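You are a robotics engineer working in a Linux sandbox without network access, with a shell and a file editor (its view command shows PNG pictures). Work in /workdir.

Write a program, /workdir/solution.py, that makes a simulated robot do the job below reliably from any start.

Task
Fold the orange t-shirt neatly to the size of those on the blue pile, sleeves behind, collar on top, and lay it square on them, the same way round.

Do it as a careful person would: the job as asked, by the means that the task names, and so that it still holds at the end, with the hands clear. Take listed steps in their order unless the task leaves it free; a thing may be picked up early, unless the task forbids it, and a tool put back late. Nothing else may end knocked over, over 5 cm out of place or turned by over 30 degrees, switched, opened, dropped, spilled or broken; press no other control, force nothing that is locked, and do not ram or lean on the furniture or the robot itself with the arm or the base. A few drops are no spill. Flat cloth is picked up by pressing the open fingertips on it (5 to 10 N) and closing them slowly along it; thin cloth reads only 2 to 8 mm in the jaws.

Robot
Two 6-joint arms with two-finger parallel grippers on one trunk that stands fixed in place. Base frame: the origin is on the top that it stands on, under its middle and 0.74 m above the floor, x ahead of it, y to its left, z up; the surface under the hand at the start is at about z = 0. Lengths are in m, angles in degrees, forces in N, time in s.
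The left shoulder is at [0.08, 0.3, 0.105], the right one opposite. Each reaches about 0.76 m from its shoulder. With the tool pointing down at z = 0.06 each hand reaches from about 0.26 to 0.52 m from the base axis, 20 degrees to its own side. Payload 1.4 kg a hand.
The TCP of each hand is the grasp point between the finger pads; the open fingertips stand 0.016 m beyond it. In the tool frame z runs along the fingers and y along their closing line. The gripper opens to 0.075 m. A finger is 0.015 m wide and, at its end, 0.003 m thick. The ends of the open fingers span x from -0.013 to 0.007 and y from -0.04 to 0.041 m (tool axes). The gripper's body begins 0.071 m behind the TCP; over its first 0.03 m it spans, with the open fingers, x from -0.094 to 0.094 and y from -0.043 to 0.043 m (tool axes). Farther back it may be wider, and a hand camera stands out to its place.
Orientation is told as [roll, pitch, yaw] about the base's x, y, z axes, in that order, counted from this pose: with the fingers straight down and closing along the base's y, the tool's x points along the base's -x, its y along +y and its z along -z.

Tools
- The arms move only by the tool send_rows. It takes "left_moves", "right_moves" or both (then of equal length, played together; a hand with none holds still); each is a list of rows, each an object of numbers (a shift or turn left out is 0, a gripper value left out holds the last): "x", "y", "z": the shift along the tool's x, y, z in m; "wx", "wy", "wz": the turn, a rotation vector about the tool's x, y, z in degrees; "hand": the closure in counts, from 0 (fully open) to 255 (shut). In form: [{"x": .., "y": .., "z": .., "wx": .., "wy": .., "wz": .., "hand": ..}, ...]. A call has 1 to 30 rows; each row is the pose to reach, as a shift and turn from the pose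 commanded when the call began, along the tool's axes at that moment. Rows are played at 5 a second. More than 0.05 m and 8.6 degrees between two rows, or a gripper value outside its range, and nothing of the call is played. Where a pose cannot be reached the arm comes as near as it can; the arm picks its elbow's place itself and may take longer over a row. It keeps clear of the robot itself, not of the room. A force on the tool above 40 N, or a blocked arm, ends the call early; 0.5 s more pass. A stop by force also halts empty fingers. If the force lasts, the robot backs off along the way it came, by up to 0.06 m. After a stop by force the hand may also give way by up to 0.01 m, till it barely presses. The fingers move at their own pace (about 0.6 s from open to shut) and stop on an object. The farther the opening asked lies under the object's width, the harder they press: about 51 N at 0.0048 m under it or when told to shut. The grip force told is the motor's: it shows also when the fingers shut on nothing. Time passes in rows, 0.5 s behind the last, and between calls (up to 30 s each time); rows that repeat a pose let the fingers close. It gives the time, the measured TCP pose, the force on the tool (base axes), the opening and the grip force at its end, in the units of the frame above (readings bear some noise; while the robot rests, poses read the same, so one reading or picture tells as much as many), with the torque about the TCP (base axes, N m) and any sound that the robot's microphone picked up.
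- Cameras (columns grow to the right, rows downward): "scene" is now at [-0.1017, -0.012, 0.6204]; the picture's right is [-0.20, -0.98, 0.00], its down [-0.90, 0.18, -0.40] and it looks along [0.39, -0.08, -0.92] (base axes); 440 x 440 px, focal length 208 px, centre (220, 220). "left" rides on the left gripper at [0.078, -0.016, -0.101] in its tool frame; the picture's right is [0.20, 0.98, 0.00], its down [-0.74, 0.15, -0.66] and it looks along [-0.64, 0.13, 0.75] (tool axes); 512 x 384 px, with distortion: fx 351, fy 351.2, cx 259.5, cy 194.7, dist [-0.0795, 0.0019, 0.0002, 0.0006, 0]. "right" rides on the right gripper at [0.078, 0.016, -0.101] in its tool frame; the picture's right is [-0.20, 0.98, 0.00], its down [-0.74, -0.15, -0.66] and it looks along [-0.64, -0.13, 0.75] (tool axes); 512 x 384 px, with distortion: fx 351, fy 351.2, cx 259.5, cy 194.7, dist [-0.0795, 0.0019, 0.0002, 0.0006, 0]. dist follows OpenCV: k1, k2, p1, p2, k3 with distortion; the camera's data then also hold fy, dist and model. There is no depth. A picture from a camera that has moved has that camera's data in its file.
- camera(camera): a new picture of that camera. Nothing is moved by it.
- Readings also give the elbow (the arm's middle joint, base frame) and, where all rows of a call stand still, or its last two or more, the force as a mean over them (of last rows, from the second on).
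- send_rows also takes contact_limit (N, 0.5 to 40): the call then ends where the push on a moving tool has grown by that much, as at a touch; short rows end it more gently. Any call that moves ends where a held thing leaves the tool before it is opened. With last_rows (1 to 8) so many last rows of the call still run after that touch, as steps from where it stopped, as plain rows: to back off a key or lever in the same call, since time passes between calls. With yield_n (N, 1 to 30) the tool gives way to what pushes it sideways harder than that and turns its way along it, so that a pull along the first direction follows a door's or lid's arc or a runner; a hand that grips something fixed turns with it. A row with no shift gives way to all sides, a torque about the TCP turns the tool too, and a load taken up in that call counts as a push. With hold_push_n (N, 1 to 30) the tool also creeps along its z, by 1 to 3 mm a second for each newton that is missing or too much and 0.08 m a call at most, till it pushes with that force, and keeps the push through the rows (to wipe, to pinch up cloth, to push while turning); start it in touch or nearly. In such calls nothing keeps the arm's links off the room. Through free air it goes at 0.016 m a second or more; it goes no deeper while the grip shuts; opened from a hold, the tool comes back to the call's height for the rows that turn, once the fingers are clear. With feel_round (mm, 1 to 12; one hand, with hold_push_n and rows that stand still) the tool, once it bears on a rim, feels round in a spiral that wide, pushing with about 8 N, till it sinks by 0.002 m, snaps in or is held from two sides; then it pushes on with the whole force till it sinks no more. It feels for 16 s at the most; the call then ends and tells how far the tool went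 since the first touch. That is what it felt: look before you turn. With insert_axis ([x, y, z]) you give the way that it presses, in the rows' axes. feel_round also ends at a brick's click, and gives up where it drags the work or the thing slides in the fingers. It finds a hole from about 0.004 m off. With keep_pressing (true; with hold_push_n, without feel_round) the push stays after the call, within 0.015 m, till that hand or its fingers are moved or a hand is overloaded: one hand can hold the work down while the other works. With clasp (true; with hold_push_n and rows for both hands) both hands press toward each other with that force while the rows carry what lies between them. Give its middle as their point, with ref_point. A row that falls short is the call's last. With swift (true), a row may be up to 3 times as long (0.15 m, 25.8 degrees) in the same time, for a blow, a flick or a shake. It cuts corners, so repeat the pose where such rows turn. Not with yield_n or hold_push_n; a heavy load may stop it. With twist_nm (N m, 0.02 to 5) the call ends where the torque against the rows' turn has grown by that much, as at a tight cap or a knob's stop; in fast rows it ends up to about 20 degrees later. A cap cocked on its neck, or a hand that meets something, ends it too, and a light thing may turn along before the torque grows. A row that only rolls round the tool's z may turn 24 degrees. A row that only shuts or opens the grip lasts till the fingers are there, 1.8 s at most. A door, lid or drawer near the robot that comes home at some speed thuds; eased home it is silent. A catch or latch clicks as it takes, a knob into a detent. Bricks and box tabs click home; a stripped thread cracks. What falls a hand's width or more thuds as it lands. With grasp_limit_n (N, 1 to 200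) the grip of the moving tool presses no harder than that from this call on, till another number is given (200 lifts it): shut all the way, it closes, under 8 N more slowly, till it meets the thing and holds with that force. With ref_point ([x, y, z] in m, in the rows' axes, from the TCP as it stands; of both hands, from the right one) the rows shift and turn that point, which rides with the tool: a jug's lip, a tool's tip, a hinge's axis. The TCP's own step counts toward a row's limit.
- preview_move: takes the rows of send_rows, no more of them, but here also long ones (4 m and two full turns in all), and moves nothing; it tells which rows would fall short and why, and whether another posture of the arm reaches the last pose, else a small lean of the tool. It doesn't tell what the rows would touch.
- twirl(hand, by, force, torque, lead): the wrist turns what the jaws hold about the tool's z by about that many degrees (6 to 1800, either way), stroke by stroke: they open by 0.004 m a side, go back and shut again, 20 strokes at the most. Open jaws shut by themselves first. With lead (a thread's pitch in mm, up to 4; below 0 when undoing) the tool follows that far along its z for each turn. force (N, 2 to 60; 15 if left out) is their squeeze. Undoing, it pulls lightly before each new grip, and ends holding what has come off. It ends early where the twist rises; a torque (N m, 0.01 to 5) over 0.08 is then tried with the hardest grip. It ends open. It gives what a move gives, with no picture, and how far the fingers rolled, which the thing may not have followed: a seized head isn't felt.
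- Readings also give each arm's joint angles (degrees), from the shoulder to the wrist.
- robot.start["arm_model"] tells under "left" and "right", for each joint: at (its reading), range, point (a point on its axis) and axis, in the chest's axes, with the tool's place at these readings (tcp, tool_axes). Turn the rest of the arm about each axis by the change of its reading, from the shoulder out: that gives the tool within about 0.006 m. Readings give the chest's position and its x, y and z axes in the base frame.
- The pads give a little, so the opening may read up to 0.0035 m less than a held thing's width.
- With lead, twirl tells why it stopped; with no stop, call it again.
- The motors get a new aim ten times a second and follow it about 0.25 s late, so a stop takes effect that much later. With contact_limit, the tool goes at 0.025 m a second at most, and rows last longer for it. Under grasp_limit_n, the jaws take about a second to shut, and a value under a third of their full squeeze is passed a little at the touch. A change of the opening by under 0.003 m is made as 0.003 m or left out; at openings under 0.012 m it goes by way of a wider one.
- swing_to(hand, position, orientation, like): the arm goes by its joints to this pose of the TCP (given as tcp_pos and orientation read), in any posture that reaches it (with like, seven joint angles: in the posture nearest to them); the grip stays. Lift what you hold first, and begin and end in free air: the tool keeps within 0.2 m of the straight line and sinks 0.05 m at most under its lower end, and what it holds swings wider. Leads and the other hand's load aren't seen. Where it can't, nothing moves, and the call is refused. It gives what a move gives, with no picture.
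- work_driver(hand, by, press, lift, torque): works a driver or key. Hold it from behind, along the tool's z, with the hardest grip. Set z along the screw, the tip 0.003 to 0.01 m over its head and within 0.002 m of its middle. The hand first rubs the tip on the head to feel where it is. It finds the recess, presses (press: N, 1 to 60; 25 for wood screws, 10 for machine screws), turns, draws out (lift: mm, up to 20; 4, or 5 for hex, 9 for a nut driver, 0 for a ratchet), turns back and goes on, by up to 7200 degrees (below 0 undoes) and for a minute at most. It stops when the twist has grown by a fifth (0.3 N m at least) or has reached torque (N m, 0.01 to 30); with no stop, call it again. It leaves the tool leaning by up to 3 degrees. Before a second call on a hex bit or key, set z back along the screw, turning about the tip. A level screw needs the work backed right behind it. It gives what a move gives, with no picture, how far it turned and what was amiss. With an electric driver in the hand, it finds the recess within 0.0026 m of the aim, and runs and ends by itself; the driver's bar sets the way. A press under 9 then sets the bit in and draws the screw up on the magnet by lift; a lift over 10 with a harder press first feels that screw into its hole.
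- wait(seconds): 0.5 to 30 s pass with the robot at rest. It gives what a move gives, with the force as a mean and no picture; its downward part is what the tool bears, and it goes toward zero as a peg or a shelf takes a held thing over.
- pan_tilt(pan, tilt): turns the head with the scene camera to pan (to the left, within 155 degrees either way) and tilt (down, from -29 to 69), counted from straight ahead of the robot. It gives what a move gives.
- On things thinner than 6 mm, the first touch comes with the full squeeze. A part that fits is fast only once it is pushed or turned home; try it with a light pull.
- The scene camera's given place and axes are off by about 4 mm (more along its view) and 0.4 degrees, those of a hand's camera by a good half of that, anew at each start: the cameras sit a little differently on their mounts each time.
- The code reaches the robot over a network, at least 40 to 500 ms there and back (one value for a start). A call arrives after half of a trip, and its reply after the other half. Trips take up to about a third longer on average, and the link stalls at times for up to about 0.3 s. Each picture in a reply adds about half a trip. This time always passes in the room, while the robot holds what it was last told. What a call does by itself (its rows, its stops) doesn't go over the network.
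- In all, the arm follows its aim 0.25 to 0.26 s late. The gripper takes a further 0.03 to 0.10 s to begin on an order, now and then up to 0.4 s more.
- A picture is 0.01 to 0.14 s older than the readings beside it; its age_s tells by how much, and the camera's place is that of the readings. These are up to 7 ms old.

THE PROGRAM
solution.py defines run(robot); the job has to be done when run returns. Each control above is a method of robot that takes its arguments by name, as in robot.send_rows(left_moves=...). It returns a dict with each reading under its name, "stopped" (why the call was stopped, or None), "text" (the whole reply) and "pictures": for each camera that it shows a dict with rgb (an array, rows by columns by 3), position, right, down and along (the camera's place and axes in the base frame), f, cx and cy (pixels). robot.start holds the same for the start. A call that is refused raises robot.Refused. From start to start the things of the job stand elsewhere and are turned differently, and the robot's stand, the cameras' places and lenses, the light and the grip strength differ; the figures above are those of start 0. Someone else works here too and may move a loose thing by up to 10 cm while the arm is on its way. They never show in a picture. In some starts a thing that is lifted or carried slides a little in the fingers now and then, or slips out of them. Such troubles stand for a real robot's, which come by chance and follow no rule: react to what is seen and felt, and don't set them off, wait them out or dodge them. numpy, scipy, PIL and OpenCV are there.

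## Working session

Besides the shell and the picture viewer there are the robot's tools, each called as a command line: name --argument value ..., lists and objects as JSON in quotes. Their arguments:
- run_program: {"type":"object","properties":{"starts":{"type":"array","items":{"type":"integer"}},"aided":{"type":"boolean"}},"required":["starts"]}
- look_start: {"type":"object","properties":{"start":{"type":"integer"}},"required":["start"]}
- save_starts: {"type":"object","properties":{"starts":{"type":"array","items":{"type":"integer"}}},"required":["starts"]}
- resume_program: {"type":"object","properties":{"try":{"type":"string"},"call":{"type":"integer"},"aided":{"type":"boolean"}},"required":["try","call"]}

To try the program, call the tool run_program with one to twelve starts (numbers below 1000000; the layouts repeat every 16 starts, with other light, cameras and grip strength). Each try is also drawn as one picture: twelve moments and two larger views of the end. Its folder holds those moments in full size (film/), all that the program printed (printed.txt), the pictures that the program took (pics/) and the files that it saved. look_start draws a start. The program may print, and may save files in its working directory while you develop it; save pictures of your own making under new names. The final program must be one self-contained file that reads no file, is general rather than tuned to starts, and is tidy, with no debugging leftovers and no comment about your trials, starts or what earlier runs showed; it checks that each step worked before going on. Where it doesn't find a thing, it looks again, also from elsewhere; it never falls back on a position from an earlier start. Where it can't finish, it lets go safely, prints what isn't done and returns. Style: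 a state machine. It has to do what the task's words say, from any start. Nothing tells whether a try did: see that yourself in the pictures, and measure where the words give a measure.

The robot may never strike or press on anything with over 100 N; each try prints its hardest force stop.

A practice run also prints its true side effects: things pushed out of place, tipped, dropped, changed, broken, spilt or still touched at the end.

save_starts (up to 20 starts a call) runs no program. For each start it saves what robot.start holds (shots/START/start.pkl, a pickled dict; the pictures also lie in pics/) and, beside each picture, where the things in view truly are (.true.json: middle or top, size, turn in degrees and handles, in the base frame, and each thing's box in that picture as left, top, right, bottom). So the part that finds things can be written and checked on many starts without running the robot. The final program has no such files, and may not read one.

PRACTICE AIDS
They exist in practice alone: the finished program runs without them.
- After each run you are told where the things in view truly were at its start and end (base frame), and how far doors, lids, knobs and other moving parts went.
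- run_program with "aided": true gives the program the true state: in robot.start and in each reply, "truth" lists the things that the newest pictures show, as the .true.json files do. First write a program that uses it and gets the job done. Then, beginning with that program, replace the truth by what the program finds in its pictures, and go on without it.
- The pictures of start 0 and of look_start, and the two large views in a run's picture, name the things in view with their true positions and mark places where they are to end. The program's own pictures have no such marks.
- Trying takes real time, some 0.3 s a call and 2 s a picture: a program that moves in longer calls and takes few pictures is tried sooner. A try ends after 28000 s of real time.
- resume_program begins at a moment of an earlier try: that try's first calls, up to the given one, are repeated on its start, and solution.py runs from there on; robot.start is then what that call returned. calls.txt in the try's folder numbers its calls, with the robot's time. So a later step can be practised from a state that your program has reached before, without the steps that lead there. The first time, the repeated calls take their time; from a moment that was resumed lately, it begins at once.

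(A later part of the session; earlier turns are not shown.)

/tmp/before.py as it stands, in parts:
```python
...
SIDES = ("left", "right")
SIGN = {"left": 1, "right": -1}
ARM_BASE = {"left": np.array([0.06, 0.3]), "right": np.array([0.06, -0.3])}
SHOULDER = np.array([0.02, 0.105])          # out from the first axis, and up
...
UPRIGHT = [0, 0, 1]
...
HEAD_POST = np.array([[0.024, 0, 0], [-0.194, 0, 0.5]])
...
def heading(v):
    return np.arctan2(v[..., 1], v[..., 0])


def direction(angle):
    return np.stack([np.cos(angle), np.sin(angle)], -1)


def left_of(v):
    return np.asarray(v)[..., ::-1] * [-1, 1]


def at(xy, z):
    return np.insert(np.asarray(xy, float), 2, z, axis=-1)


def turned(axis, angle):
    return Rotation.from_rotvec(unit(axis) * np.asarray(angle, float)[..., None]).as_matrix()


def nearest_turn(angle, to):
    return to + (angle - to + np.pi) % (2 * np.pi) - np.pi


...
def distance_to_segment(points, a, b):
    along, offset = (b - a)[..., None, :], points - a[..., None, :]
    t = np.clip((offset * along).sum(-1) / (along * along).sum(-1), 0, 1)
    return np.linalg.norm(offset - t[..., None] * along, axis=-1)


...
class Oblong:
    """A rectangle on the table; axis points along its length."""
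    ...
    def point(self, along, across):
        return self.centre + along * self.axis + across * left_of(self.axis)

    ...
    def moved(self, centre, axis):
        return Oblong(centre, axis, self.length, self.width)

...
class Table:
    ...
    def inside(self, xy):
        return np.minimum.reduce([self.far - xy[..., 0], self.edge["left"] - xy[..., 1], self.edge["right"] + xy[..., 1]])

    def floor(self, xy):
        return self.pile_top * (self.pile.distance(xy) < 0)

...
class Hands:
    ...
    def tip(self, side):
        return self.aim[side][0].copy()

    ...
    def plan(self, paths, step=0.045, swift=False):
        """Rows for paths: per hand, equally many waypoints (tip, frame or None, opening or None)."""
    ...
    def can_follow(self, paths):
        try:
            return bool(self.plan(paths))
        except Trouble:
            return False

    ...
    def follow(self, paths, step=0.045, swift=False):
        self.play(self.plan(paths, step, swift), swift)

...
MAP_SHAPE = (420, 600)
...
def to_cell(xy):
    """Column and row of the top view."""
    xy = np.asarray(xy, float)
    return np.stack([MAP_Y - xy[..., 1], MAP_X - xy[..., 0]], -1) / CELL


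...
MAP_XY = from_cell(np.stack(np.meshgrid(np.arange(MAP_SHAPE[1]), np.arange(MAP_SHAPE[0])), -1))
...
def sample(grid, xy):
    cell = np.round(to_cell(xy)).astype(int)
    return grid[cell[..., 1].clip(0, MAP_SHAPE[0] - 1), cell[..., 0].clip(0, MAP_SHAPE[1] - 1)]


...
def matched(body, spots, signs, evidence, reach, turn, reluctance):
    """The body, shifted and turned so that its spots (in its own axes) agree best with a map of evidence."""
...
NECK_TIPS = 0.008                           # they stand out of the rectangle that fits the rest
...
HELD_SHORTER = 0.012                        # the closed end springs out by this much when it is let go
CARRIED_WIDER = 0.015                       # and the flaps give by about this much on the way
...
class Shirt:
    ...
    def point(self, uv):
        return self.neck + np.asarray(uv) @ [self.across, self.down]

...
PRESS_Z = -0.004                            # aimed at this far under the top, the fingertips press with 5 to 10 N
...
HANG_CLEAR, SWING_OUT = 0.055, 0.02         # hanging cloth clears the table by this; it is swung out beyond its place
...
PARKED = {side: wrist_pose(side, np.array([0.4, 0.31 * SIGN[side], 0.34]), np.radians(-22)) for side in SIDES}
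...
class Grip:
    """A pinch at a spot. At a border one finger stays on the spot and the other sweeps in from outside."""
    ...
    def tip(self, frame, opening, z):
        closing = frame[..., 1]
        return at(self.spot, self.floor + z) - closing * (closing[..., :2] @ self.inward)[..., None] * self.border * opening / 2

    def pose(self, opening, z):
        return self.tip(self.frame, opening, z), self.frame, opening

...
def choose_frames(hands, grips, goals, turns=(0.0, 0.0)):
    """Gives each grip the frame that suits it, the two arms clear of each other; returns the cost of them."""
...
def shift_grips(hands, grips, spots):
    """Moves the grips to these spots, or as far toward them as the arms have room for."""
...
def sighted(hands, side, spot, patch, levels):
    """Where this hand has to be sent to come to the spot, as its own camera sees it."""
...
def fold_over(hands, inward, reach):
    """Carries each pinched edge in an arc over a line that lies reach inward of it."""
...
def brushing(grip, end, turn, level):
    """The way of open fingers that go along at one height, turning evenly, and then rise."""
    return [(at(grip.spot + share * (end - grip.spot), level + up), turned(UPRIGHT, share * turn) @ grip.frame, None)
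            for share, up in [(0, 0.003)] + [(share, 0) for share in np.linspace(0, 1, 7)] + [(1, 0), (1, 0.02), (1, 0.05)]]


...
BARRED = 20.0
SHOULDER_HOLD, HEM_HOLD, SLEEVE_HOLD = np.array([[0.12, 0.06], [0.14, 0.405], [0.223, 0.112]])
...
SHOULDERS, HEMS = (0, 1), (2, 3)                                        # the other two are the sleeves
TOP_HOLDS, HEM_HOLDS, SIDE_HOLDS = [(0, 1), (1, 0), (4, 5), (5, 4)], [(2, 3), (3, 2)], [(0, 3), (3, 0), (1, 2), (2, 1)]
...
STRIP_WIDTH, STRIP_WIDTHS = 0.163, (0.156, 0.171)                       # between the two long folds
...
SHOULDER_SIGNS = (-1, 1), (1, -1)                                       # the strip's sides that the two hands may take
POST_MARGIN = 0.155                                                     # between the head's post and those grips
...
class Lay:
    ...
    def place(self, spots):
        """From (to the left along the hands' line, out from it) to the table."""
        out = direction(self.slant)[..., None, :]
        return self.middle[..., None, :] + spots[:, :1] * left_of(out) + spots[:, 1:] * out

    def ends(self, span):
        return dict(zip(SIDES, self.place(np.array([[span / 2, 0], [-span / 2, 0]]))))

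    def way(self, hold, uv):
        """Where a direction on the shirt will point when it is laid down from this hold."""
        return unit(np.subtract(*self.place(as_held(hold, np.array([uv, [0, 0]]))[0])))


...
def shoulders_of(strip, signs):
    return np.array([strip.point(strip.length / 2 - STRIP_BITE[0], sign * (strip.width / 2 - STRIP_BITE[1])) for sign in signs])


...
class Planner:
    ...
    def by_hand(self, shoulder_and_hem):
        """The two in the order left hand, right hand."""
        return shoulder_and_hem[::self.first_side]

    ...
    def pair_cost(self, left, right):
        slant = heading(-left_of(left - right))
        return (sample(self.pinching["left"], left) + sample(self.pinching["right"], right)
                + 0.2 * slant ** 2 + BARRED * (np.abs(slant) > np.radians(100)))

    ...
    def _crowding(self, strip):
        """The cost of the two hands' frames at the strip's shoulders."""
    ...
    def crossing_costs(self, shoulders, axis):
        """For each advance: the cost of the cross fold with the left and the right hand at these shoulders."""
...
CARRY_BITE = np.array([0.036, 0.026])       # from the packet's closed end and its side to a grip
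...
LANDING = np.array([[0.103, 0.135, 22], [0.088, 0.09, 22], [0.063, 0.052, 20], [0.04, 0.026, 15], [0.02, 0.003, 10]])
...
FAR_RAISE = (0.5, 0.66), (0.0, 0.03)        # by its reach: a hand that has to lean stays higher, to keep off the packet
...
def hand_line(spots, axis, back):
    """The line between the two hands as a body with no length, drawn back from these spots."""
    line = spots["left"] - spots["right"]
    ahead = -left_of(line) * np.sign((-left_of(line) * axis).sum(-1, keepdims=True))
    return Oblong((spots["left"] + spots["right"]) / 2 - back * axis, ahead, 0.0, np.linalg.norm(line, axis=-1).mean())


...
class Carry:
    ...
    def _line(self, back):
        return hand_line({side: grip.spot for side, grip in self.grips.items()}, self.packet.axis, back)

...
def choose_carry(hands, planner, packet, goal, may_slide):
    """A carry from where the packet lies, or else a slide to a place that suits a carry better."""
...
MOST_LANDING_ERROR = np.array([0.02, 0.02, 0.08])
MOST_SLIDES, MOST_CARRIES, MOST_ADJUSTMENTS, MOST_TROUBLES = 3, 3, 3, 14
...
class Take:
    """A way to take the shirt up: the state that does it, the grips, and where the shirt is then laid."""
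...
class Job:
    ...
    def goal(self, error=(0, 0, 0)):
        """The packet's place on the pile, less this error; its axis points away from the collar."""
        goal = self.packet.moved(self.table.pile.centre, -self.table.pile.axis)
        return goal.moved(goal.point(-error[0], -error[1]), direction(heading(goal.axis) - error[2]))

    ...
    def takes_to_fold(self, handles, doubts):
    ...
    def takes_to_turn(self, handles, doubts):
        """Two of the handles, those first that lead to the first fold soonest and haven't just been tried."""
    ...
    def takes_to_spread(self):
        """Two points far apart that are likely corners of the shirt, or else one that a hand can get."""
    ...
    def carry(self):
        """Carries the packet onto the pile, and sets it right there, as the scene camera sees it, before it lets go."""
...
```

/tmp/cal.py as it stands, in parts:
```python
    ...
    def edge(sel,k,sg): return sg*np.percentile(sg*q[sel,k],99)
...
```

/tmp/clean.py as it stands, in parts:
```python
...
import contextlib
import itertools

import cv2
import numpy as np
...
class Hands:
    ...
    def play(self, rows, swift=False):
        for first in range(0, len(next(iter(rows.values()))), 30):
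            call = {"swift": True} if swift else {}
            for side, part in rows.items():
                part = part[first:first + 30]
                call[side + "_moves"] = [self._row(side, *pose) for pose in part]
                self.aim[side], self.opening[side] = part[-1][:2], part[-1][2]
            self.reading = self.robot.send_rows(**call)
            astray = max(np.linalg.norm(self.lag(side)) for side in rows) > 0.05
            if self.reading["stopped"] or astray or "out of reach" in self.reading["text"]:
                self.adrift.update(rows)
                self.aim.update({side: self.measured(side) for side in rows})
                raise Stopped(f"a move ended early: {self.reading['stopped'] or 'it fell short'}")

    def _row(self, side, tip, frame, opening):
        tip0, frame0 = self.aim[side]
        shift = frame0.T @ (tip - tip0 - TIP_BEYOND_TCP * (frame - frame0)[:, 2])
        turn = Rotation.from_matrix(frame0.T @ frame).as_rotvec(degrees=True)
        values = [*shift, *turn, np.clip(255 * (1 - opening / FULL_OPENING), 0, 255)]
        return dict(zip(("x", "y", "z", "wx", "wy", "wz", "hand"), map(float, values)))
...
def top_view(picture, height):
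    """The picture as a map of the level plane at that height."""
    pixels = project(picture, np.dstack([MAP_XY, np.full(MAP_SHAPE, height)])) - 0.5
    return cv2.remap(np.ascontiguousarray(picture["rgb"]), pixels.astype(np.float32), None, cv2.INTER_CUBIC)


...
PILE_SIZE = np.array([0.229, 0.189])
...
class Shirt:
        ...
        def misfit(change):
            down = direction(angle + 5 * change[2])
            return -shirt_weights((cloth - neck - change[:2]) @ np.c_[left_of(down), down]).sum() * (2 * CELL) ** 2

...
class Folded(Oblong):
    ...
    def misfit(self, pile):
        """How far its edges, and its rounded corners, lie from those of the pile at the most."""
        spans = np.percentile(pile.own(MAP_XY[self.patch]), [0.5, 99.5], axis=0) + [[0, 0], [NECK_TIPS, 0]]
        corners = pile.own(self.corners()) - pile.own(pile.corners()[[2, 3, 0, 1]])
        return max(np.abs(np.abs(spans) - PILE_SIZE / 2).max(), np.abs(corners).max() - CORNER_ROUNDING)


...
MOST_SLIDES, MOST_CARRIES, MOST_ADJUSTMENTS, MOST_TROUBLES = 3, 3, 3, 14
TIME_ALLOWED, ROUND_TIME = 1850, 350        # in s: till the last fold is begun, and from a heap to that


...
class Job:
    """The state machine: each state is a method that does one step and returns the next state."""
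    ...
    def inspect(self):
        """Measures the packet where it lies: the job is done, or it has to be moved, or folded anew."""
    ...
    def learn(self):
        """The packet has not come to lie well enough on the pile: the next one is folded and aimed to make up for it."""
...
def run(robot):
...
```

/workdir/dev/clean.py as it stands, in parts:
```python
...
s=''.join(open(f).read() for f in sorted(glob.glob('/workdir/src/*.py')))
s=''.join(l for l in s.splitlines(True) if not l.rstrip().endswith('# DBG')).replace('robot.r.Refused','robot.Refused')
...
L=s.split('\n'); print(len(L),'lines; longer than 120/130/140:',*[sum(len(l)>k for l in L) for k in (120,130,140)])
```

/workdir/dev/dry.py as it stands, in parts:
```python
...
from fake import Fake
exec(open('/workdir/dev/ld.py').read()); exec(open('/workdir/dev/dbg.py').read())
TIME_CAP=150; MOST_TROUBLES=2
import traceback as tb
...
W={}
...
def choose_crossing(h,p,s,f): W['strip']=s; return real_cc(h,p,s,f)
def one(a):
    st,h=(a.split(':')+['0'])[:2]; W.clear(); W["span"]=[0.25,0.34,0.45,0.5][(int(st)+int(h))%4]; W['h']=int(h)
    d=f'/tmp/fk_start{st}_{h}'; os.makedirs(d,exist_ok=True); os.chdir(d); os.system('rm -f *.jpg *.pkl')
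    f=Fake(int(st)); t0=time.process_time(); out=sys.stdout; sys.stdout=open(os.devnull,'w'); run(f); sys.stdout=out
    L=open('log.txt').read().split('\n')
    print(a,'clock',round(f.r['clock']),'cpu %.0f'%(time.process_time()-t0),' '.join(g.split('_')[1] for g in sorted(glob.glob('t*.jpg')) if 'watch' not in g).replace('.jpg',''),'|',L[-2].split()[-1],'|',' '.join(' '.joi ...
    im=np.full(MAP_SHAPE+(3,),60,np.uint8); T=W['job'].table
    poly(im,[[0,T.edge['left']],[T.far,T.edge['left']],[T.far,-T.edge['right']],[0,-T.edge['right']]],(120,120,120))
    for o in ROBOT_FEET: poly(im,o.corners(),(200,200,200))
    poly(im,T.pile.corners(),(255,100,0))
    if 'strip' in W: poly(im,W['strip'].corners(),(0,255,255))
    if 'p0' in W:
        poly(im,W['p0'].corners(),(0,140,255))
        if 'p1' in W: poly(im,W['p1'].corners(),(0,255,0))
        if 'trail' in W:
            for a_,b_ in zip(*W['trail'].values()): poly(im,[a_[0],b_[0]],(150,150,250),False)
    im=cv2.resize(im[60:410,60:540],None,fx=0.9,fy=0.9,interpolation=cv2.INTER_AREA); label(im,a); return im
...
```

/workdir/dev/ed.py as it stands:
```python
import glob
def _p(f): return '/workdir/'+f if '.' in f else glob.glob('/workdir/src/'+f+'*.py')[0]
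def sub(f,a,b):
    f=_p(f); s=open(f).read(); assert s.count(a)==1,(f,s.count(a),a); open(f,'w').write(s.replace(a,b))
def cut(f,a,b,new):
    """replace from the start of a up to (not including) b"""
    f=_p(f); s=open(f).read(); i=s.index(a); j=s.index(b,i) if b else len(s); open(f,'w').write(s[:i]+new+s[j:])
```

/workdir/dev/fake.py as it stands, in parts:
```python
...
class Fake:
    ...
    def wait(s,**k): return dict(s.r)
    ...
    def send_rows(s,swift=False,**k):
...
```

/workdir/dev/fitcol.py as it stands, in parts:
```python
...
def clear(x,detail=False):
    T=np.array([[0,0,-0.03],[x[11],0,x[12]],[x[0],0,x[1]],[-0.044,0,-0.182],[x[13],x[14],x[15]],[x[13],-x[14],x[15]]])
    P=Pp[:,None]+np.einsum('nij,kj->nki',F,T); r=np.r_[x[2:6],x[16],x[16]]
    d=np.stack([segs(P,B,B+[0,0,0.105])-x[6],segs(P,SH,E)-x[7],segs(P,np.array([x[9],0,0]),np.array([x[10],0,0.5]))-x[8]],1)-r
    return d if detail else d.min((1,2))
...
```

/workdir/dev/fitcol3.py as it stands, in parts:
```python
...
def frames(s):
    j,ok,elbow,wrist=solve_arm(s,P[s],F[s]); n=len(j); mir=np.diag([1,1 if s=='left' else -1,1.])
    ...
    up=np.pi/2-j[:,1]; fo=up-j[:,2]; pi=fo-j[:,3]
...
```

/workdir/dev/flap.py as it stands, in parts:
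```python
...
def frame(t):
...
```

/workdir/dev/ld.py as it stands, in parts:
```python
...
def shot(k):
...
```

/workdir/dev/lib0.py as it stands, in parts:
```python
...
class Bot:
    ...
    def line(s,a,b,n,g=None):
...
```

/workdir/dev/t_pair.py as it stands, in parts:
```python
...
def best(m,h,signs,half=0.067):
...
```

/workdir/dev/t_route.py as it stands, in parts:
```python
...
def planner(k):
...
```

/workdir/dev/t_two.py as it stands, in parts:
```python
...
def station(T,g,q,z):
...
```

```bash
cd /workdir && cat > /tmp/wrap.py <<'E'
import glob,re
NEW=r'''
@a_a:145
    return np.concatenate(
        [gripper, np.stack([wrist + 0.065 * back, wrist - 0.072 * link, elbow, upper_arm, *forearm], -2)], -2)
@a_a:157
    gaps = [distance_to_segment(hand, at(ARM_BASE[side], SHOULDER[1]), elbow) - 0.052,
            distance_to_segment(hand, *HEAD_POST) - 0.039]
@a_a:179
        return self.point(np.array([[0.5], [0.5], [-0.5], [-0.5]]) * self.length,
                          np.array([[0.5], [-0.5], [-0.5], [0.5]]) * self.width)
@a_a:198
        return np.minimum.reduce([self.far - xy[..., 0],
                                  self.edge["left"] - xy[..., 1], self.edge["right"] + xy[..., 1]])
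@b_s:127
        scores = ((sample(evidence, places) * signs).mean(-1)
                  - reluctance * np.linalg.norm(changes * [1, 1, 0.08], axis=1))
@c_t:12
PACKET_LEVELS = np.array([0.008, 0.022])    # the folded shirt's edges lie between these; the collar at the lower one
@c_t:28
    return cv2.fillPoly(np.zeros(MAP_SHAPE, np.uint8), [np.round(8 * to_cell(polygon)).astype(np.int32)],
                        1, shift=3) > 0
@c_t:49
    alike = bright & np.select([~clipped[..., 0], ~clipped[..., 1]],
                               [tint[..., 0] < 0.075, tint[..., 1] < 0.05], ~clipped[..., 2])
@c_t:66
    return Oblong(along.mean() * axis + across.mean() * left_of(axis), axis,
                  np.ptp(along) / 0.97, np.ptp(across) / 0.97)
@c_t:150
        angles = (np.radians(np.arange(0, 360, 4)) if expected is None
                  else heading(expected) + np.radians(np.arange(-15, 16, 3)))
@c_t:234
    collar = matched(packet.moved(packet.point(0.02 - packet.length / 2, 0), packet.axis),
                     arc, 1, seams, 0.04, 0.2, 0.3)
@c_t:246
    body = Oblong(((NECK_TIPS - HELD_SHORTER) / 2, 0), (1, 0),
                  goal.length - NECK_TIPS - HELD_SHORTER, goal.width + CARRIED_WIDER)
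@d_m:11
CROSS_TRAVEL = 0.34                         # from the shoulders' foremost point to their last; it sets the length
@d_m:31
    sides = [side for side in sides
             if side in hands.adrift or np.linalg.norm(hands.tip(side) - PARKED[side][0]) > 0.002]
@d_m:53
        return (at(self.spot, self.floor + z)
                - closing * (closing[..., :2] @ self.inward)[..., None] * self.border * opening / 2)
@d_m:59
        """Moves inward where the outer finger would stand off the table or at the pile, or well inside its top."""
@d_m:71
            np.linspace(-self.slack, self.slack, 2 * int(np.ceil(self.slack / 15)) + 1),
            self.flips, np.arange(-50, 51, 5)))
@d_m:83
        costs = (2 * tilt ** 2 + 0.3 * np.abs(tilt) + 0.6 * np.abs(twist) + 0.02 * roll ** 4
                 + 0.4 * excess + 0.5 * excess ** 2)
@d_m:121
            shift_grips(hands, waiting, [grip.spot + 0.009 * grip.inward * (grip.border and not grip.thick)
                                         for grip in waiting.values()])
@d_m:123
            shift_grips(hands, grips, [sighted(hands, side, grip.spot, patch, grip.floor + np.array(levels))
                                       for side, grip in grips.items()])
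@d_m:130
                      + [grip.pose(0, z) for z in (press[side] + 0.0015, press[side] + 0.003,
                                                   max(press[side], 0) + 0.006, 0.022)]
@d_m:146
        if hands.can_follow({side: [grip.pose(grip.opening, 0.015), grip.pose(grip.opening, 2 * PRESS_Z),
                                    grip.pose(0, 2 * PRESS_Z)]
@d_m:155
        hands.follow({side: [grip.pose(grip.opening, z) for z in (0.03, 0.015, 0.005, depth, depth)]
                      for side, grip in grips.items()})
@d_m:158
        hands.follow({side: [grip.pose(grip.opening, z) for z in (0.03, 0.02, 0.012, 0.006, depth, depth)]
                      for side, grip in grips.items()})
@d_m:197
    return {side: [(at(goal - back * way, z), frames[side], 0.02)
                   for back, z in ((0.05, 0.13), (0.025, 0.085), (0, 0.04))]
@d_m:224
            for share, up in ([(0, 0.003)] + [(share, 0) for share in np.linspace(0, 1, 7)]
                              + [(1, 0), (1, 0.02), (1, 0.05)])]
@d_m:279
                 ((self.middle + middle) / 2, 0.75 * depth, (self.slant + station[2]) / 2, -45),
                 station], 0.07, swift=True)
@e_p:7
HANDLES = np.array([SHOULDER_HOLD, SHOULDER_HOLD * [-1, 1], HEM_HOLD * [-1, 1], HEM_HOLD,
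                    SLEEVE_HOLD, SLEEVE_HOLD * [-1, 1]])
@e_p:12
FOLD_HOLD = np.array([[STRIP_WIDTH / 2 + 0.005, 0.05], HEM_HOLD])       # the shoulder on the first fold, and the hem
@e_p:14
FOLD_BULGE = np.array([0.002, 0.009])                                   # that fold's edge beyond its line, at both
@e_p:15
STRIP_BITE = np.array([0.045, 0.021])                                   # from the strip's end and side to a grip
@e_p:19
CROSS_LATITUDES = (0, 18), (0.007, 33), (0.007, 45)                     # crowded hands grip wider, and more askew
@e_p:63
    return np.array([strip.point(strip.length / 2 - STRIP_BITE[0], sign * (strip.width / 2 - STRIP_BITE[1]))
                     for sign in signs])
@e_p:82
            awkward = (BARRED * (self.clear < 0.03) + 10 * np.maximum(0, 0.06 - self.clear)
                       + 40 * np.maximum(0, 0.1 - MAP_XY[..., 0]))
@e_p:84
            self.pinching[side] = (self.reach[side] + awkward + BARRED * (self.inside < 0)
                                   + 20 * np.maximum(0, 0.04 - self.inside))
@e_p:101
        """Costs by how far the tool has to lean to get down at each place: turned any way, and as suits it best."""
@e_p:111
        costs[:, near] = np.minimum(BARRED, [0.8 * (lean[:, 0] ** 2 + lean[:, 1:].min(-1) ** 2),
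                                             1.6 * lean.min(-1) ** 2])
@e_p:124
            end, top = np.moveaxis(self.lays.place(
                np.array([[sign * span / 2, 0], [sign * span / 2, depth + SWING_OUT]])), 1, 0)
@e_p:125
            stretch = np.hypot(np.linalg.norm(top - ARM_BASE[side], axis=-1) - SHOULDER[0],
                               depth + HANG_CLEAR - SHOULDER[1])
@e_p:143
            spots = np.array([[along * min(used, 0.55 - 0.7 * out), out]
                              for along in np.linspace(-0.54, 0.54, 7) for out in (0, 0.1, 0.2, 0.3)])
@e_p:147
            costs += 0.7 * np.minimum(3, self.pair_cost(
                *np.moveaxis(self.lays.place(np.array([[used / 2, 0], [-used / 2, 0]])), 1, 0)))
@e_p:161
        costs += 40 * np.maximum(0, POST_MARGIN - np.linalg.norm(
            shoulders_of(strips, (1, -1)) - HEAD_POST[0, :2], axis=-1).min(0))
@e_p:162
        costs += np.min([self.crossing_costs(shoulders_of(strips, signs), strips.axis)
                         for signs in SHOULDER_SIGNS], (0, 1))
@e_p:164
            self._crowding(strips.moved(middle[k] + shift, strips.axis[k]))
            for shift in (0.015 * strips.axis[k], [-0.015, 0])]))]
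@e_p:182
                         + sum(sample(self.landing[side], goal)
                               + 25 * np.maximum(0, 0.19 - np.linalg.norm(goal - ARM_BASE[side], axis=-1))
@e_p:185
                         + 40 * np.maximum(0, 0.05 - np.minimum(sample(self.clear, corners),
                                                                sample(self.inside, corners)).min(0)))
@e_p:195
            onward.append([self.pair_cost(handles[left], handles[right])
                           + BARRED * (hold in TOP_HOLDS and (left, right) not in HEM_HOLDS)
@e_p:207
    """The best cross fold that the arms can do: grips, each hand's foremost and last point, roll and last frame."""
@e_t:6
# The hands' height, how far before their places they come into line, and how near and far behind them the cloth is low.
@e_t:8
CARRIES = np.array([[0.1, 0.22, 0.005, 0.15], [0.15, 0.19, 0.03, 0.11],
                    [0.17, 0.19, 0.025, 0.08], [0.19, 0.19, 0.015, 0.055],
@e_t:10
# The hands' height, their way back from where they hold the packet, and their lean.
LIFT = np.array([[0.05, 0.007, 0], [0.11, 0.022, 10], [0.15, 0.047, 20], [0.19, 0.085, 25], [0.245, 0.12, 25]])
@e_t:23
        return {side: body.point(body.length / 2 - CARRY_BITE[0], way * sign * (body.width / 2 - CARRY_BITE[1]))
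                for side, sign in SIGN.items()}
@e_t:25
    return spots(packet, min((1, -1), key=lambda way: max(np.linalg.norm(spot - ARM_BASE[side])
                                                          for side, spot in spots(goal, way).items())))
@e_t:32
    return start.moved(start.centre + t * (end.centre - start.centre),
                       direction(heading(start.axis) + t[..., 0] * turn))
@e_t:47
    hanging = np.array([lines.point(-back, across)
                        for back in (nearest, 0.85 * trail) for across in (-0.09, -0.03, 0.03, 0.09)])
@e_t:49
    costs = (1.5 * np.linalg.norm(steps, axis=-1).sum(0) + 25 * (height - CARRIES[0, 0])
             + 10 * max(0, 0.24 - trail - entry))
@e_t:63
    costs = (1 + 2 * np.linalg.norm(places.centre - packet.centre, axis=-1)
             + 0.3 * nearest_turn(heading(places.axis) - heading(packet.axis), 0) ** 2)
@e_t:64
    costs += (60 * np.maximum(0, 0.025 - sample(planner.clear, rim)).max((0, 1))
              + 40 * np.maximum(0, 0.015 - sample(planner.inside, rim)).max((0, 1)))
@e_t:94
        cost = choose_frames(self.hands, self.grips, self.ends,
                             nearest_turn(heading(self.goal.axis) - heading(self.packet.axis), 0))
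@e_t:96
        rows = self.hands.plan({side: [grip.pose(grip.opening, 0.12), grip.pose(grip.opening, 3 * PRESS_Z),
                                       grip.pose(0, 3 * PRESS_Z)]
@e_t:108
        return [(hand_line(self.ends, self.goal.axis, back), self.hands.table.pile_top + z, lean)
                for z, back, lean in rows]
@e_t:115
        stations += [(last.moved(centre, axis), self.height, lean)
                     for centre, axis in zip(way.centre[1:], way.axis[1:])]
@e_t:123
            turn = (turned(at(left_of(line.axis), 0), np.radians(lean))
                    @ turned(UPRIGHT, heading(line.axis) - heading(self._line(0).axis)))
@e_t:124
            lowest = (self.hands.table.pile_top + LANDING[-1, 0]
                      + np.interp(np.linalg.norm(spot - ARM_BASE[side]), *FAR_RAISE))
@e_t:158
        hands.plan({side: [self.grip.pose(0.07, z) for z in (0.12, 0.01)]
                    + brushing(self.grip, place.centre, self.turn, 0.0)})
@e_t:165
    places = packet.moved(np.vstack([packet.centre, np.c_[x, y]]),
                          np.vstack([packet.axis, direction(heading(goal.axis) + turn)]))
@f_j:116
        for self.take in itertools.chain(self.takes_to_fold(handles, doubts), self.takes_to_turn(handles, doubts),
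                                         self.takes_to_spread()):
@f_j:124
        """Grips for the shoulders, hem corners and sleeves, and for each the doubt that it lies open."""
@f_j:132
                covered = ((sample(shirt.depth, spots) > 0.012) & (self.table.inside(spots) > 0.01)
                           & (sample(self.planner.clear, spots) > 0.035))
@f_j:139
                doubt = (max(100 * (min(astray) - 0.04), 8 * (0.5 - hem_open)) if k in HEMS
                         else 100 * (min(astray) - 0.06))
@f_j:152
            grips = planner.by_hand([Grip(shirt.point(shoulder), shirt.across, opening=0.04, slack=15, border=False),
                                     handles[hem]])
@f_j:163
                costs[hold] = (to_go + self.planner.pair_cost(*(handles[k].spot for k in hold))
                               + sum(doubts[k] for k in hold))
@f_j:169
                yield Take(self.turn_over, {side: handles[k] for side, k in zip(SIDES, hold)},
                           self.planner.best_lay[hold], self.shirt.patch, hold=hold)
@f_j:170
@f_j:178
        grips = [Grip(spot, inward, opening, floor=self.table.floor(spot) + rise)
                 for spot, inward in zip(tips + bite * inwards, inwards)]
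@f_j:193
            yield Take(self.spread, {side: grips[k] for side, k in picks}, self.planner.usual_lay,
                       None if heaped else patch, trusts=[trusts[k] for _, k in picks])
@f_j:194
@f_j:210
        self.ends = [(lay.ends(held.span)[side], trust * (0.95 if wide else 0.55))
                     for side, trust in zip(held.sides, self.take.trusts)]
@f_j:235
        fold_over(self.hands, lay.way(hold, [-self.planner.first_side, 0]),
                  {hem_hand: HEM_HOLD[0] - self.strip_width / 2 - 0.004})
@f_j:322
            self.way = choose_carry(self.hands, self.planner, packet, self.goal(self.landing_error),
                                    self.slides < MOST_SLIDES)
@f_j:328
        """The packet doesn't lie well enough on the pile: the next one is folded and aimed to make up for it."""
@f_j:332
            self.landing_error = np.clip(self.landing_error + [0.6, 0.6, 0.3] * error,
                                         -MOST_LANDING_ERROR, MOST_LANDING_ERROR)
@f_j:349
        most_turn = 0.0 if carry.hangs_free else 0.3    # hanging free widens the collar end, which looks like a turn
@f_j:400
                hands.follow({side: [(at(spot, self.table.floor(spot) + 0.025), None, None)]
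                              for side, spot in spots.items()})
'''
ed={}
for m in re.finditer(r'^@(\w+):(\d+)\n((?:[^@\n].*\n)*)',NEW,re.M): ed.setdefault(m[1],{})[int(m[2])]=m[3]
for k,ch in ed.items():
    f,=glob.glob('/workdir/src/'+k+'*.py'); L=open(f).read().splitlines(True)
    for n,t in ch.items(): L[n-1]=t
    open(f,'w').write(''.join(L))
E
cp -r src /tmp/src_prewrap; python3 /tmp/wrap.py; cat > dev/same.py <<'E'
import ast,sys
def dump(f):
    t=ast.parse(open(f).read())
    for n in ast.walk(t):
        if isinstance(n,(ast.FunctionDef,ast.ClassDef,ast.Module)) and ast.get_docstring(n): n.body=n.body[1:]
    return ast.unparse(t).split('\n')
import difflib; d=[l for l in difflib.unified_diff(dump(sys.argv[1]),dump(sys.argv[2]),n=0,lineterm='')]; print('\n'.join(d) or 'SAME')
E
python3 dev/clean.py /tmp/clean.py; python3 dev/same.py /tmp/before.py /tmp/clean.py; awk 'length>120 {print FNR":"$0}' /tmp/clean.py; cat /tmp/dry.txt
```

```text
unused top ['run']
unused methods/attrs ['__getitem__', 'run'] []
free in misfit {'cloth', 'angle', 'neck'}
1943 lines; longer than 120/130/140: 0 0 0
SAME
8:5 clock 156 cpu 49 spre turn21 turn30 fold second strip crossed packet packet packet | finish | crossing wider 0.000 cost 2.7 advance 0.16 room 0.041 (-1, 1) tilts [26, 7, 26, 37] rolls [55, -78] q6 [113, 20, 95, 102] CARRY left [0.28 0.18] -22.0 z [0.245 0.19 0.005 0.02 ] cost 6.3 (carry 6.3, as is 6.6) tilts [35, 9] tries 2 CARRY 0 [0.276 0.181] -23.0 z [0.245 0.19 0.005 0.02 ] cost 4.7 (carry 4.7, as is 4.5) tilts [40, 8] tries 1
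13:5 clock 153 cpu 54 spre turn21 turn30 fold second strip crossed packet packet packet | finish | crossing wider 0.000 cost 0.6 advance 0.13 room 0.022 (-1, 1) tilts [5, 3, 5, 3] rolls [75, -66] q6 [113, 34, 61, 113] CARRY left [0.24 0.04] -22.0 z [0.245 0.22 0.005 0.02 ] cost 6.2 (carry 6.2, as is 26.9) tilts [40, 8] tries 0 CARRY 0 [0.236 0.041] -21.0 z [0.245 0.22 0.005 0.02 ] cost 4.5 (carry 4.5, as is 4.5) tilts [40, 8] tries 0
```

```bash
cd /workdir && grep -h -B1 "swing_to" runs/110_start283/log.txt | cut -c1-60 | head -6; cat > dev/t_accept.py <<'E'
import glob,re,sys,pickle,types
exec(open('/tmp/clean.py').read())
for d in sorted(sum([glob.glob('/workdir/runs/%s_*'%r) for r in sys.argv[1:]],[]),key=lambda d:(int(d.split('start')[1])%16,d)):
    L=open(d+'/log.txt').read().split('\n'); st=int(d.split('start')[1]); last=None
    for i,l in enumerate(L):
        m=re.search(r' pile \[\s*(\S+)\s+(\S+?)\s*\] (\S+) 0.229',l)
        if m: pile=Oblong([float(m[1]),float(m[2])],direction(np.radians(float(m[3]))),*PILE_SIZE)
        if ' STATE carry' in l: last=i
        if ' PACKET ' in l and last is not None:
            last=None; n=int(l.split()[0][1:]); miss=float(l.split('miss ')[1].split()[0])
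            if miss>0.1: continue
            pic=pickle.load(open(d+'/cam%03d.pkl'%n,'rb'))['pic']; res=[]
            J=Job(types.SimpleNamespace(start=pickle.load(open('/workdir/shots/0/start.pkl','rb'))))
            J.table.pile=pile; J.picture=pic; J.floor=0.042; J.look=lambda: top_view(pic,0.048)
            for k in range(2):
                J.down=pile.axis; s=J.inspect(); res.append(s.__name__)
                if s==J.finish: break
                res.append(J.learn().__name__)
            print('L%d'%(st%16),st,n,res[-1]=='finish' and ('STRICT' if len(res)==1 else 'loose'),'%.3f'%J.packet.misfit(pile),J.landing_error.round(3),'%.3f %.3f'%(J.strip_width,J.shortfall),flush=True)
E
timeout 100 python3 dev/t_accept.py 108 109 110; cat /tmp/dry.txt | cut -c1-150
```

```text
  1 send_rows t1.2 w1 L [0.3966, 0.2956, 0.1651] F[9.6, 0.6,
  2 swing_to t2.5 w1 L [0.384, 0.308, 0.3486] F[-0.3, -1.4, 
  3 swing_to t3.9 w2 R [0.383, -0.3096, 0.3561] F[1.8, 1.3, 
--
  100 send_rows t183.9 w1164 L [0.0912, -0.0721, 0.1681] F[0
  101 swing_to t185.2 w1165 R [0.3866, -0.3091, 0.3437] F[1.
L0 240 368 False 0.032 [0.02  0.009 0.068] 0.171 0.015
L1 225 142 STRICT 0.015 [0. 0. 0.] 0.163 0.003
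L2 242 289 False 0.017 [-0.002  0.007 -0.021] 0.156 -0.008
L3 243 111 STRICT 0.006 [0. 0. 0.] 0.163 0.003
L4 228 221 STRICT 0.012 [0. 0. 0.] 0.163 0.003
L6 230 163 loose 0.015 [ 0.006  0.003 -0.021] 0.159 0.001
L7 231 117 STRICT 0.008 [0. 0. 0.] 0.163 0.003
L8 232 197 False 0.020 [ 0.008  0.005 -0.01 ] 0.156 0.015
L8 232 351 False 0.027 [-0.005  0.008  0.016] 0.156 0.015
L8 264 161 False 0.031 [-0.002  0.011 -0.016] 0.156 0.015
L8 264 335 False 0.017 [-0.002  0.     0.016] 0.156 0.015
L8 280 196 False 0.043 [ 0.016  0.016 -0.052] 0.156 0.015
L8 280 319 loose 0.021 [-0.003  0.006 -0.005] 0.157 0.006
L9 249 340 STRICT 0.012 [0. 0. 0.] 0.163 0.003
L10 234 176 STRICT 0.015 [0. 0. 0.] 0.163 0.003
L11 235 225 False 0.027 [0. 0. 0.] 0.163 0.003
L11 235 454 False 0.036 [ 0.02  -0.02   0.005] 0.156 -0.010
L11 251 159 False 0.016 [-0.004 -0.006 -0.016] 0.156 -0.010
L11 251 481 False 0.027 [-0.018  0.003  0.063] 0.156 -0.003
L11 267 368 loose 0.013 [-0.    -0.001  0.   ] 0.156 -0.002
L11 283 201 False 0.031 [-0.02   0.016  0.016] 0.156 0.015
L11 283 431 False 0.036 [ 0.02  -0.02   0.068] 0.156 0.013
L11 299 192 False 0.029 [-0.008 -0.012  0.01 ] 0.156 -0.009
L11 315 131 False 0.045 [ 0.02  -0.02   0.042] 0.156 -0.010
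L11 315 272 False 0.024 [0.001 0.015 0.037] 0.156 0.015
L12 236 145 STRICT 0.007 [0. 0. 0.] 0.163 0.003
L13 237 227 False 0.027 [ 0.02  -0.002  0.052] 0.156 0.003
L13 237 369 False 0.025 [ 0.02  -0.003  0.058] 0.156 0.004
L13 253 181 False 0.031 [-0.001  0.013 -0.063] 0.156 -0.000
L13 253 412 STRICT 0.011 [0. 0. 0.] 0.163 0.003
L13 269 219 False 0.020 [ 0.005  0.006 -0.005] 0.156 -0.001
L13 285 433 False 0.026 [ 0.003  0.002 -0.052] 0.156 0.014
L13 301 461 False 0.027 [ 0.009  0.004 -0.08 ] 0.156 0.008
L13 317 304 False 0.024 [ 0.005  0.002 -0.079] 0.156 0.015
L14 238 107 STRICT 0.005 [0. 0. 0.] 0.163 0.003
L15 239 136 False 0.015 [-0.009 -0.004  0.031] 0.156 0.015
L15 255 146 loose 0.015 [-0.004 -0.001 -0.005] 0.156 0.011
L15 287 145 STRICT 0.007 [0. 0. 0.] 0.163 0.003
8:5 clock 156 cpu 49 spre turn21 turn30 fold second strip crossed packet packet packet | finish | crossing wider 0.000 cost 2.7 advance 0.16 room 0.04
13:5 clock 153 cpu 54 spre turn21 turn30 fold second strip crossed packet packet packet | finish | crossing wider 0.000 cost 0.6 advance 0.13 room 0.0
11:2 clock 165 cpu 44 spre turn32 turn03 turn12 fold second strip crossed packet packet | finish | crossing wider 0.000 cost 0.7 advance 0.10 room 0.0
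0:4 clock 134 cpu 63 spre turn12 fold second strip crossed packet packet packet | finish | crossing wider 0.000 cost 0.7 advance 0.19 room 0.029 (-1, 
```

```bash
cd /workdir && cat > dev/dry_clean.py <<'E'
s=open('/workdir/dev/dry.py').read()
s=s.replace("exec(open('/workdir/dev/ld.py').read()); exec(open('/workdir/dev/dbg.py').read())","import time; exec(open('/workdir/solution.py').read())").split('def one(a)')[0].replace('TIME_CAP=150; MOST_TROUBLES=2','')
exec(s)
for a in sys.argv[1:]:
    st,h=a.split(':')[:2]; W.clear(); W['span']=0.34; W['h']=int(h); f=Fake(int(st))
    if a.count(':')==2: TIME_ALLOWED=float(a.split(':')[2])
    run(f); print(a,'clock',round(f.r['clock']),flush=True)
E
cp solution.py solution_dbg_110_prev.py; python3 dev/clean.py solution.py | tail -1; timeout 200 python3 dev/dry_clean.py 14:1 3:0:10; cat /tmp/dry.txt | cut -c1-150
```

```text
1943 lines; longer than 120/130/140: 0 0 0
The shirt is folded and lies square on the pile.
14:1 clock 156
Not done: the shirt does not lie neatly folded on the pile.
3:0:10 clock 24
8:5 clock 156 cpu 49 spre turn21 turn30 fold second strip crossed packet packet packet | finish | crossing wider 0.000 cost 2.7 advance 0.16 room 0.04
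13:5 clock 153 cpu 54 spre turn21 turn30 fold second strip crossed packet packet packet | finish | crossing wider 0.000 cost 0.6 advance 0.13 room 0.0
11:2 clock 165 cpu 44 spre turn32 turn03 turn12 fold second strip crossed packet packet | finish | crossing wider 0.000 cost 0.7 advance 0.10 room 0.0
0:4 clock 134 cpu 63 spre turn12 fold second strip crossed packet packet packet | finish | crossing wider 0.000 cost 0.7 advance 0.19 room 0.029 (-1, 
9:1 clock 168 cpu 63 spre turn54 turn23 turn30 fold second strip crossed packet packet packet | finish | crossing wider 0.000 cost 1.8 advance 0.19 ro
12:6 clock 127 cpu 59 spre turn12 fold second strip crossed packet packet packet | finish | crossing wider 0.000 cost 0.7 advance 0.16 room 0.028 (-1,
15:3 clock 153 cpu 61 spre turn23 turn30 fold second strip crossed packet packet packet | finish | crossing wider 0.000 cost 0.9 advance 0.22 room 0.0
```

```bash
cd /workdir && for r in 108 109 110; do for d in runs/${r}_*; do grep -h "^  [0-9]* .* t[0-9.]* w[0-9]*" $d/log.txt | tail -1 | awk '{t=substr($3,2); w=substr($4,2); printf "%d/%d=%.1f ", w, t, w/t}'; done; echo; done; sed -n '/^class Job/,/^    # ---- getting/p' solution.py; sed -n '/^    def inspect/,$p' solution.py
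```

```text
2694/680=4.0 1398/271=5.1 1989/453=4.4 1563/295=5.3 1223/225=5.4 2866/705=4.1 1582/318=5.0 3214/772=4.2 1448/265=5.4 3045/754=4.0 1211/215=5.6 2727/706=3.9 
3717/800=4.6 3834/796=4.8 1275/254=5.0 3841/790=4.9 3486/803=4.3 3034/614=4.9 3904/850=4.6 3573/733=4.9 1472/277=5.3 3883/791=4.9 3831/802=4.8 3745/796=4.7 
3528/732=4.8 3601/729=4.9 3508/741=4.7 4000/786=5.1 3847/753=5.1 1695/324=5.2 3748/760=4.9 3617/732=4.9 4081/826=4.9 3700/732=5.1 2710/478=5.7 3727/726=5.1 
class Job:
    """The state machine: each state is a method that does one step and returns the next state."""

    def __init__(self, robot):
        self.robot, self.table = robot, Table()
        self.hands = Hands(robot, self.table)
        self.head = self.planner = self.picture = self.shirt = self.take = self.packet = self.way = None
        self.floor = 0.0                    # the height of what the shirt lies on
        self.down = None                    # the way from collar to hem, where the last step tells it
        self.missed = []                    # spots at which the cloth, as it lies now, could not be pinched
        self.ends = []                      # where the hands last let go, and how surely each held a corner
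        self.fold_error = 0.0               # how much too far out the first fold has come to lie at the shoulder
        self.strip_width = STRIP_WIDTH
        self.shortfall = 0.003              # how much longer the packet is folded, as it comes to lie shorter
        self.landing_error = np.zeros(3)    # how far along, aside and round from its aim the packet has come to lie
        self.margin = FIRST_MARGIN
        self.holds_used = []                # since the last first fold
        self.troubled = []                  # the states that have failed since the shirt was last taken up
        self.lays = self.slides = self.carries = 0
        self.resume = self.assess

    def time_left(self):
        return TIME_ALLOWED - self.hands.reading["clock"]

    # ---- looking

    def look(self):
        """A top view of the shirt with the hands out of the way; the head turns till shirt and pile are both seen."""
        park(self.hands)
        for head in HEAD_POSES:
            if head != self.head:
                self.robot.pan_tilt(pan=head[0], tilt=head[1])
                self.head = head
            self.take_picture()
            cloth = MAP_XY[orange_patch(top_view(self.picture, self.table.pile_top))]
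            if self.table.pile is not None and len(cloth) * CELL ** 2 > 0.005:
                if self.planner is None or np.linalg.norm(self.table.pile.centre - self.planner.pile.centre) > 0.02:
                    self.planner = Planner(self.hands)
                self.floor = self.table.floor(cloth.mean(0))
                return top_view(self.picture, self.floor + CLOTH_TOP)
        raise Trouble("the shirt or the pile is not to be seen")

    def take_picture(self):
        self.picture, table = self.hands.picture("scene"), self.table
        if table.pile is None:
            measure_table(table, self.picture)
            table.pile = find_pile(self.picture, table.pile_top)
        else:
            table.pile = track_pile(self.picture, table.pile, table.pile_top)

    def goal(self, error=(0, 0, 0)):
        """The packet's place on the pile, less this error; its axis points away from the collar."""
        goal = self.packet.moved(self.table.pile.centre, -self.table.pile.axis)
        return goal.moved(goal.point(-error[0], -error[1]), direction(heading(goal.axis) - error[2]))

    # ---- getting the shirt flat
    def inspect(self):
        """Measures the packet where it lies: the job is done, or it has to be moved, or folded anew."""
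        view = self.look()
        self.packet = packet = find_packet(self.picture, self.floor, -self.down)
        self.down, pile = -packet.axis, self.table.pile
        right_side_up = print_shows(view, orange_patch(view)) and collar_aside(view, packet) < COLLAR_ASIDE
        if self.floor:
            margin = self.margin * (self.time_left() > 2 * ROUND_TIME)
            neat = packet.neat(*(PILE_SIZE[:, None] + [margin - TOLERANCE, TOLERANCE - margin]), OVERHANG - margin)
            return self.finish if right_side_up and neat and packet.misfit(pile) < TOLERANCE - margin else self.learn
        neat = packet.neat(PACKET_LENGTHS, self.strip_width + LOOSE_WIDTHS, LOOSE_OVERHANG)
        if right_side_up and neat and self.carries < MOST_CARRIES:
            self.way = choose_carry(self.hands, self.planner, packet, self.goal(self.landing_error),
                                    self.slides < MOST_SLIDES)
            return self.carry if isinstance(self.way, Carry) else self.slide
        self.down = None
        return self.assess

    def learn(self):
        """The packet doesn't lie well enough on the pile: the next one is folded and aimed to make up for it."""
        packet, goal = self.packet, self.goal()
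        if packet.fill > 0.88:
            error = np.r_[goal.own(packet.centre), nearest_turn(heading(packet.axis) - heading(goal.axis), 0)]
            self.landing_error = np.clip(self.landing_error + [0.6, 0.6, 0.3] * error,
                                         -MOST_LANDING_ERROR, MOST_LANDING_ERROR)
            self.strip_width = np.clip(self.strip_width - 0.4 * (packet.width - PILE_SIZE[1]), *STRIP_WIDTHS)
            self.shortfall = np.clip(self.shortfall + 0.5 * (PILE_SIZE[0] - packet.length), -0.01, 0.015)
        self.down, self.margin, self.lays = None, 0.0, 0
        return self.assess if self.time_left() > ROUND_TIME else self.give_up

    def slide(self):
        """Slides the packet over the table to where both hands can take it up well."""
        slide, self.slides = self.way, self.slides + 1
        stroke(self.hands, slide.side, slide.grip, slide.place.centre, slide.turn, -0.008)
        self.down = -slide.place.axis
        return self.inspect

    def carry(self):
        """Carries the packet onto the pile, and sets it right there, as the scene camera sees it, before it lets go."""
        carry, goal = self.way, self.goal()
        most_turn = 0.0 if carry.hangs_free else 0.3    # hanging free widens the collar end, which looks like a turn
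        pinch(self.hands, carry.grips, self.packet.patch, PACKET_LEVELS)
        self.carries, self.down = self.carries + 1, -goal.axis
        carry.bring()
        for _ in range(MOST_ADJUSTMENTS):
            picture = self.hands.picture("scene")
            seen = seen_on_pile(picture, arm_pixels(picture, self.hands), goal, self.table.pile_top, most_turn)
            if seen is None or np.abs(seen.corners() - goal.corners()).max() < 0.012 or not carry.adjust(seen, goal):
                break
        let_go(self.hands, SIDES, gap=0.035)
        return self.inspect

    # ---- endings and troubles

    def finish(self):
        print("The shirt is folded and lies square on the pile.")

    def after_trouble(self, state):
        """The state to go to when this one has failed; the later steps are tried again if the cloth still allows it."""
        self.troubled.append(state)
        if state == self.give_up:
            return None
        if state != self.recover:
            again = {self.fold_second_side: state, self.fold_across: state, self.smooth: self.inspect,
                     self.slide: self.inspect, self.carry: self.inspect, self.inspect: self.inspect}
            self.resume = again.get(state, self.assess) if self.troubled.count(state) < 3 else self.assess
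        return self.recover if len(self.troubled) < MOST_TROUBLES and self.time_left() > 0 else self.give_up

    def recover(self):
        self.put_down()
        return self.resume

    def give_up(self):
        print("Not done: the shirt does not lie neatly folded on the pile.")
        self.put_down()
        park(self.hands)

    def put_down(self):
        """Lays down what the hands hold and opens them."""
        hands = self.hands
        holding = tuple(side for side in SIDES if hands.holds(side))
        height = max((hands.tip(side)[2] for side in holding), default=0)
        try:
            if height > 0.2:
                park(hands, [side for side in SIDES if side not in holding])
                held = Held(hands, holding)
                lay, held.span = self.planner.loose_lay(held.span)
                held.lay_down(lay, np.clip(height - HANG_CLEAR, 0.3, 0.42))
            elif holding:
                spots = {side: hands.tip(side)[:2] for side in holding}
                hands.follow({side: [(at(spot, self.table.floor(spot) + 0.025), None, None)]
                              for side, spot in spots.items()})
        finally:
            hands.follow({side: [(hands.tip(side) + [0, 0, 0.003], None, FULL_OPENING)] * 3 for side in SIDES})


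def run(robot):
    job = Job(robot)
    state = job.assess
    while state is not None:
        try:
            state = state()
        except (Trouble, robot.Refused) as trouble:
            print(f"{state.__name__}: {trouble}")
            state = job.after_trouble(state)
```

```bash
cd /workdir && cat > /tmp/e.py <<'E'
exec(open('/workdir/dev/ed.py').read())
sub('a_arm','import itertools\n','import itertools\nimport time\n')
sub('f_job','''TIME_ALLOWED, ROUND_TIME = 1850, 350        # in s: till the last fold is begun, and from a heap to that
''','''TIME_ALLOWED, ROUND_TIME = 3600, 350        # s on the robot's clock: till the last fold begins; from a heap to a fold
REAL_TIME_ALLOWED, REAL_PACE = 10400, 5     # s of real time, and about how many of them pass in one of the robot's
''')
sub('f_job','''        self.resume = self.assess

    def time_left(self):
        return TIME_ALLOWED - self.hands.reading["clock"]
''','''        self.resume = self.assess
        self.deadline = time.monotonic() + REAL_TIME_ALLOWED

    def time_left(self):
        return min(TIME_ALLOWED - self.hands.reading["clock"], (self.deadline - time.monotonic()) / REAL_PACE)
''')
sub('a_arm','''            call = {"swift": True} if swift else {}
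            for side, part in rows.items():
                part = part[first:first + 30]
                call[side + "_moves"] = [self._row(side, *pose) for pose in part]
                self.aim[side], self.opening[side] = part[-1][:2], part[-1][2]
            self.reading = self.robot.send_rows(**call)
''','''            parts = {side: poses[first:first + 30] for side, poses in rows.items()}
            call = {side + "_moves": [self._row(side, *pose) for pose in part] for side, part in parts.items()}
            self.reading = self.robot.send_rows(**call, **({"swift": True} if swift else {}))
            for side, part in parts.items():
                self.aim[side], self.opening[side] = part[-1][:2], part[-1][2]
''')
E
python3 /tmp/e.py; python3 dev/clean.py solution.py; cat > /tmp/probe.py <<'E'
import time
def run(robot):
    a=time.monotonic(),time.time(); r=robot.wait(seconds=2); print(time.monotonic()-a[0],time.time()-a[1],r['clock'],robot.start['clock'])
E
timeout 100 python3 dev/dry_clean.py 1:3; tail -1 /tmp/dry.txt | cut -c1-120; cp solution.py solution_113.py; rm -rf src_113; cp -r src src_113; cp /tmp/probe.py solution.py; ls runs | tail -3
```

```text
unused top ['run']
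unused methods/attrs ['__getitem__', 'run'] []
free in misfit {'cloth', 'angle', 'neck'}
1945 lines; longer than 120/130/140: 0 0 0
The shirt is folded and lies square on the pile.
1:3 clock 150
2:7 clock 112 cpu 58 spre fold second strip crossed packet packet packet | finish | crossing wider 0.000 cost 0.9 advanc
110_start317
111_start253
112_start264
```

resume_program --try "110_start317" --call 1

```text
start 317: the program ran to its end; ended at 4 s after 1 calls; force stops 0; side effects: none; picture: runs/113_start317/film.png
truly, at the start (base frame, m): orange t-shirt middle [0.205, 0.106, 0.028], its own corners (two of the hem, then the upper outer ends) [[0.27, 0.109, 0.002], [0.215, 0.183, 0.002], [0.178, 0.199, 0.001], [0.273, 0.042, 0.001]], the middle of its top edge [0.103, 0.094, 0.002], 20% lying open; folded blue t-shirt middle [0.277, -0.289, 0.031], turned 109.0 degrees; folded blue t-shirt middle [0.268, -0.299, 0.01], turned 106.0 degrees
truly, at the end (base frame, m): orange t-shirt middle [0.205, 0.106, 0.028], its own corners (two of the hem, then the upper outer ends) [[0.27, 0.109, 0.002], [0.215, 0.183, 0.002], [0.178, 0.199, 0.001], [0.273, 0.042, 0.001]], the middle of its top edge [0.103, 0.094, 0.002], 20% lying open; folded blue t-shirt middle [0.277, -0.289, 0.031], turned 109.0 degrees; folded blue t-shirt middle [0.268, -0.299, 0.01], turned 106.0 degrees
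0.9084118320024572 0.9084136486053467 3.9 1.2
```

```bash
cd /workdir && sed -i 's/^REAL_TIME_ALLOWED, REAL_PACE = 10400, 5/REAL_TIME_ALLOWED, REAL_PACE = 10600, 5/' src/f_job.py && python3 dev/clean.py solution.py | tail -1 && cp solution.py solution_114.py && rm -rf src_113 solution_113.py && cp -r src src_114 && grep -n "REAL_TIME_ALLOWED" solution.py && python3 -c "
import runpy; print(runpy.run_path('solution.py')['run'])"
```

```text
1945 lines; longer than 120/130/140: 0 0 0
1558:REAL_TIME_ALLOWED, REAL_PACE = 10600, 5     # s of real time, and about how many of them pass in one of the robot's
1605:        self.deadline = time.monotonic() + REAL_TIME_ALLOWED
<function run at 0x7fe8832f4fe0>
```

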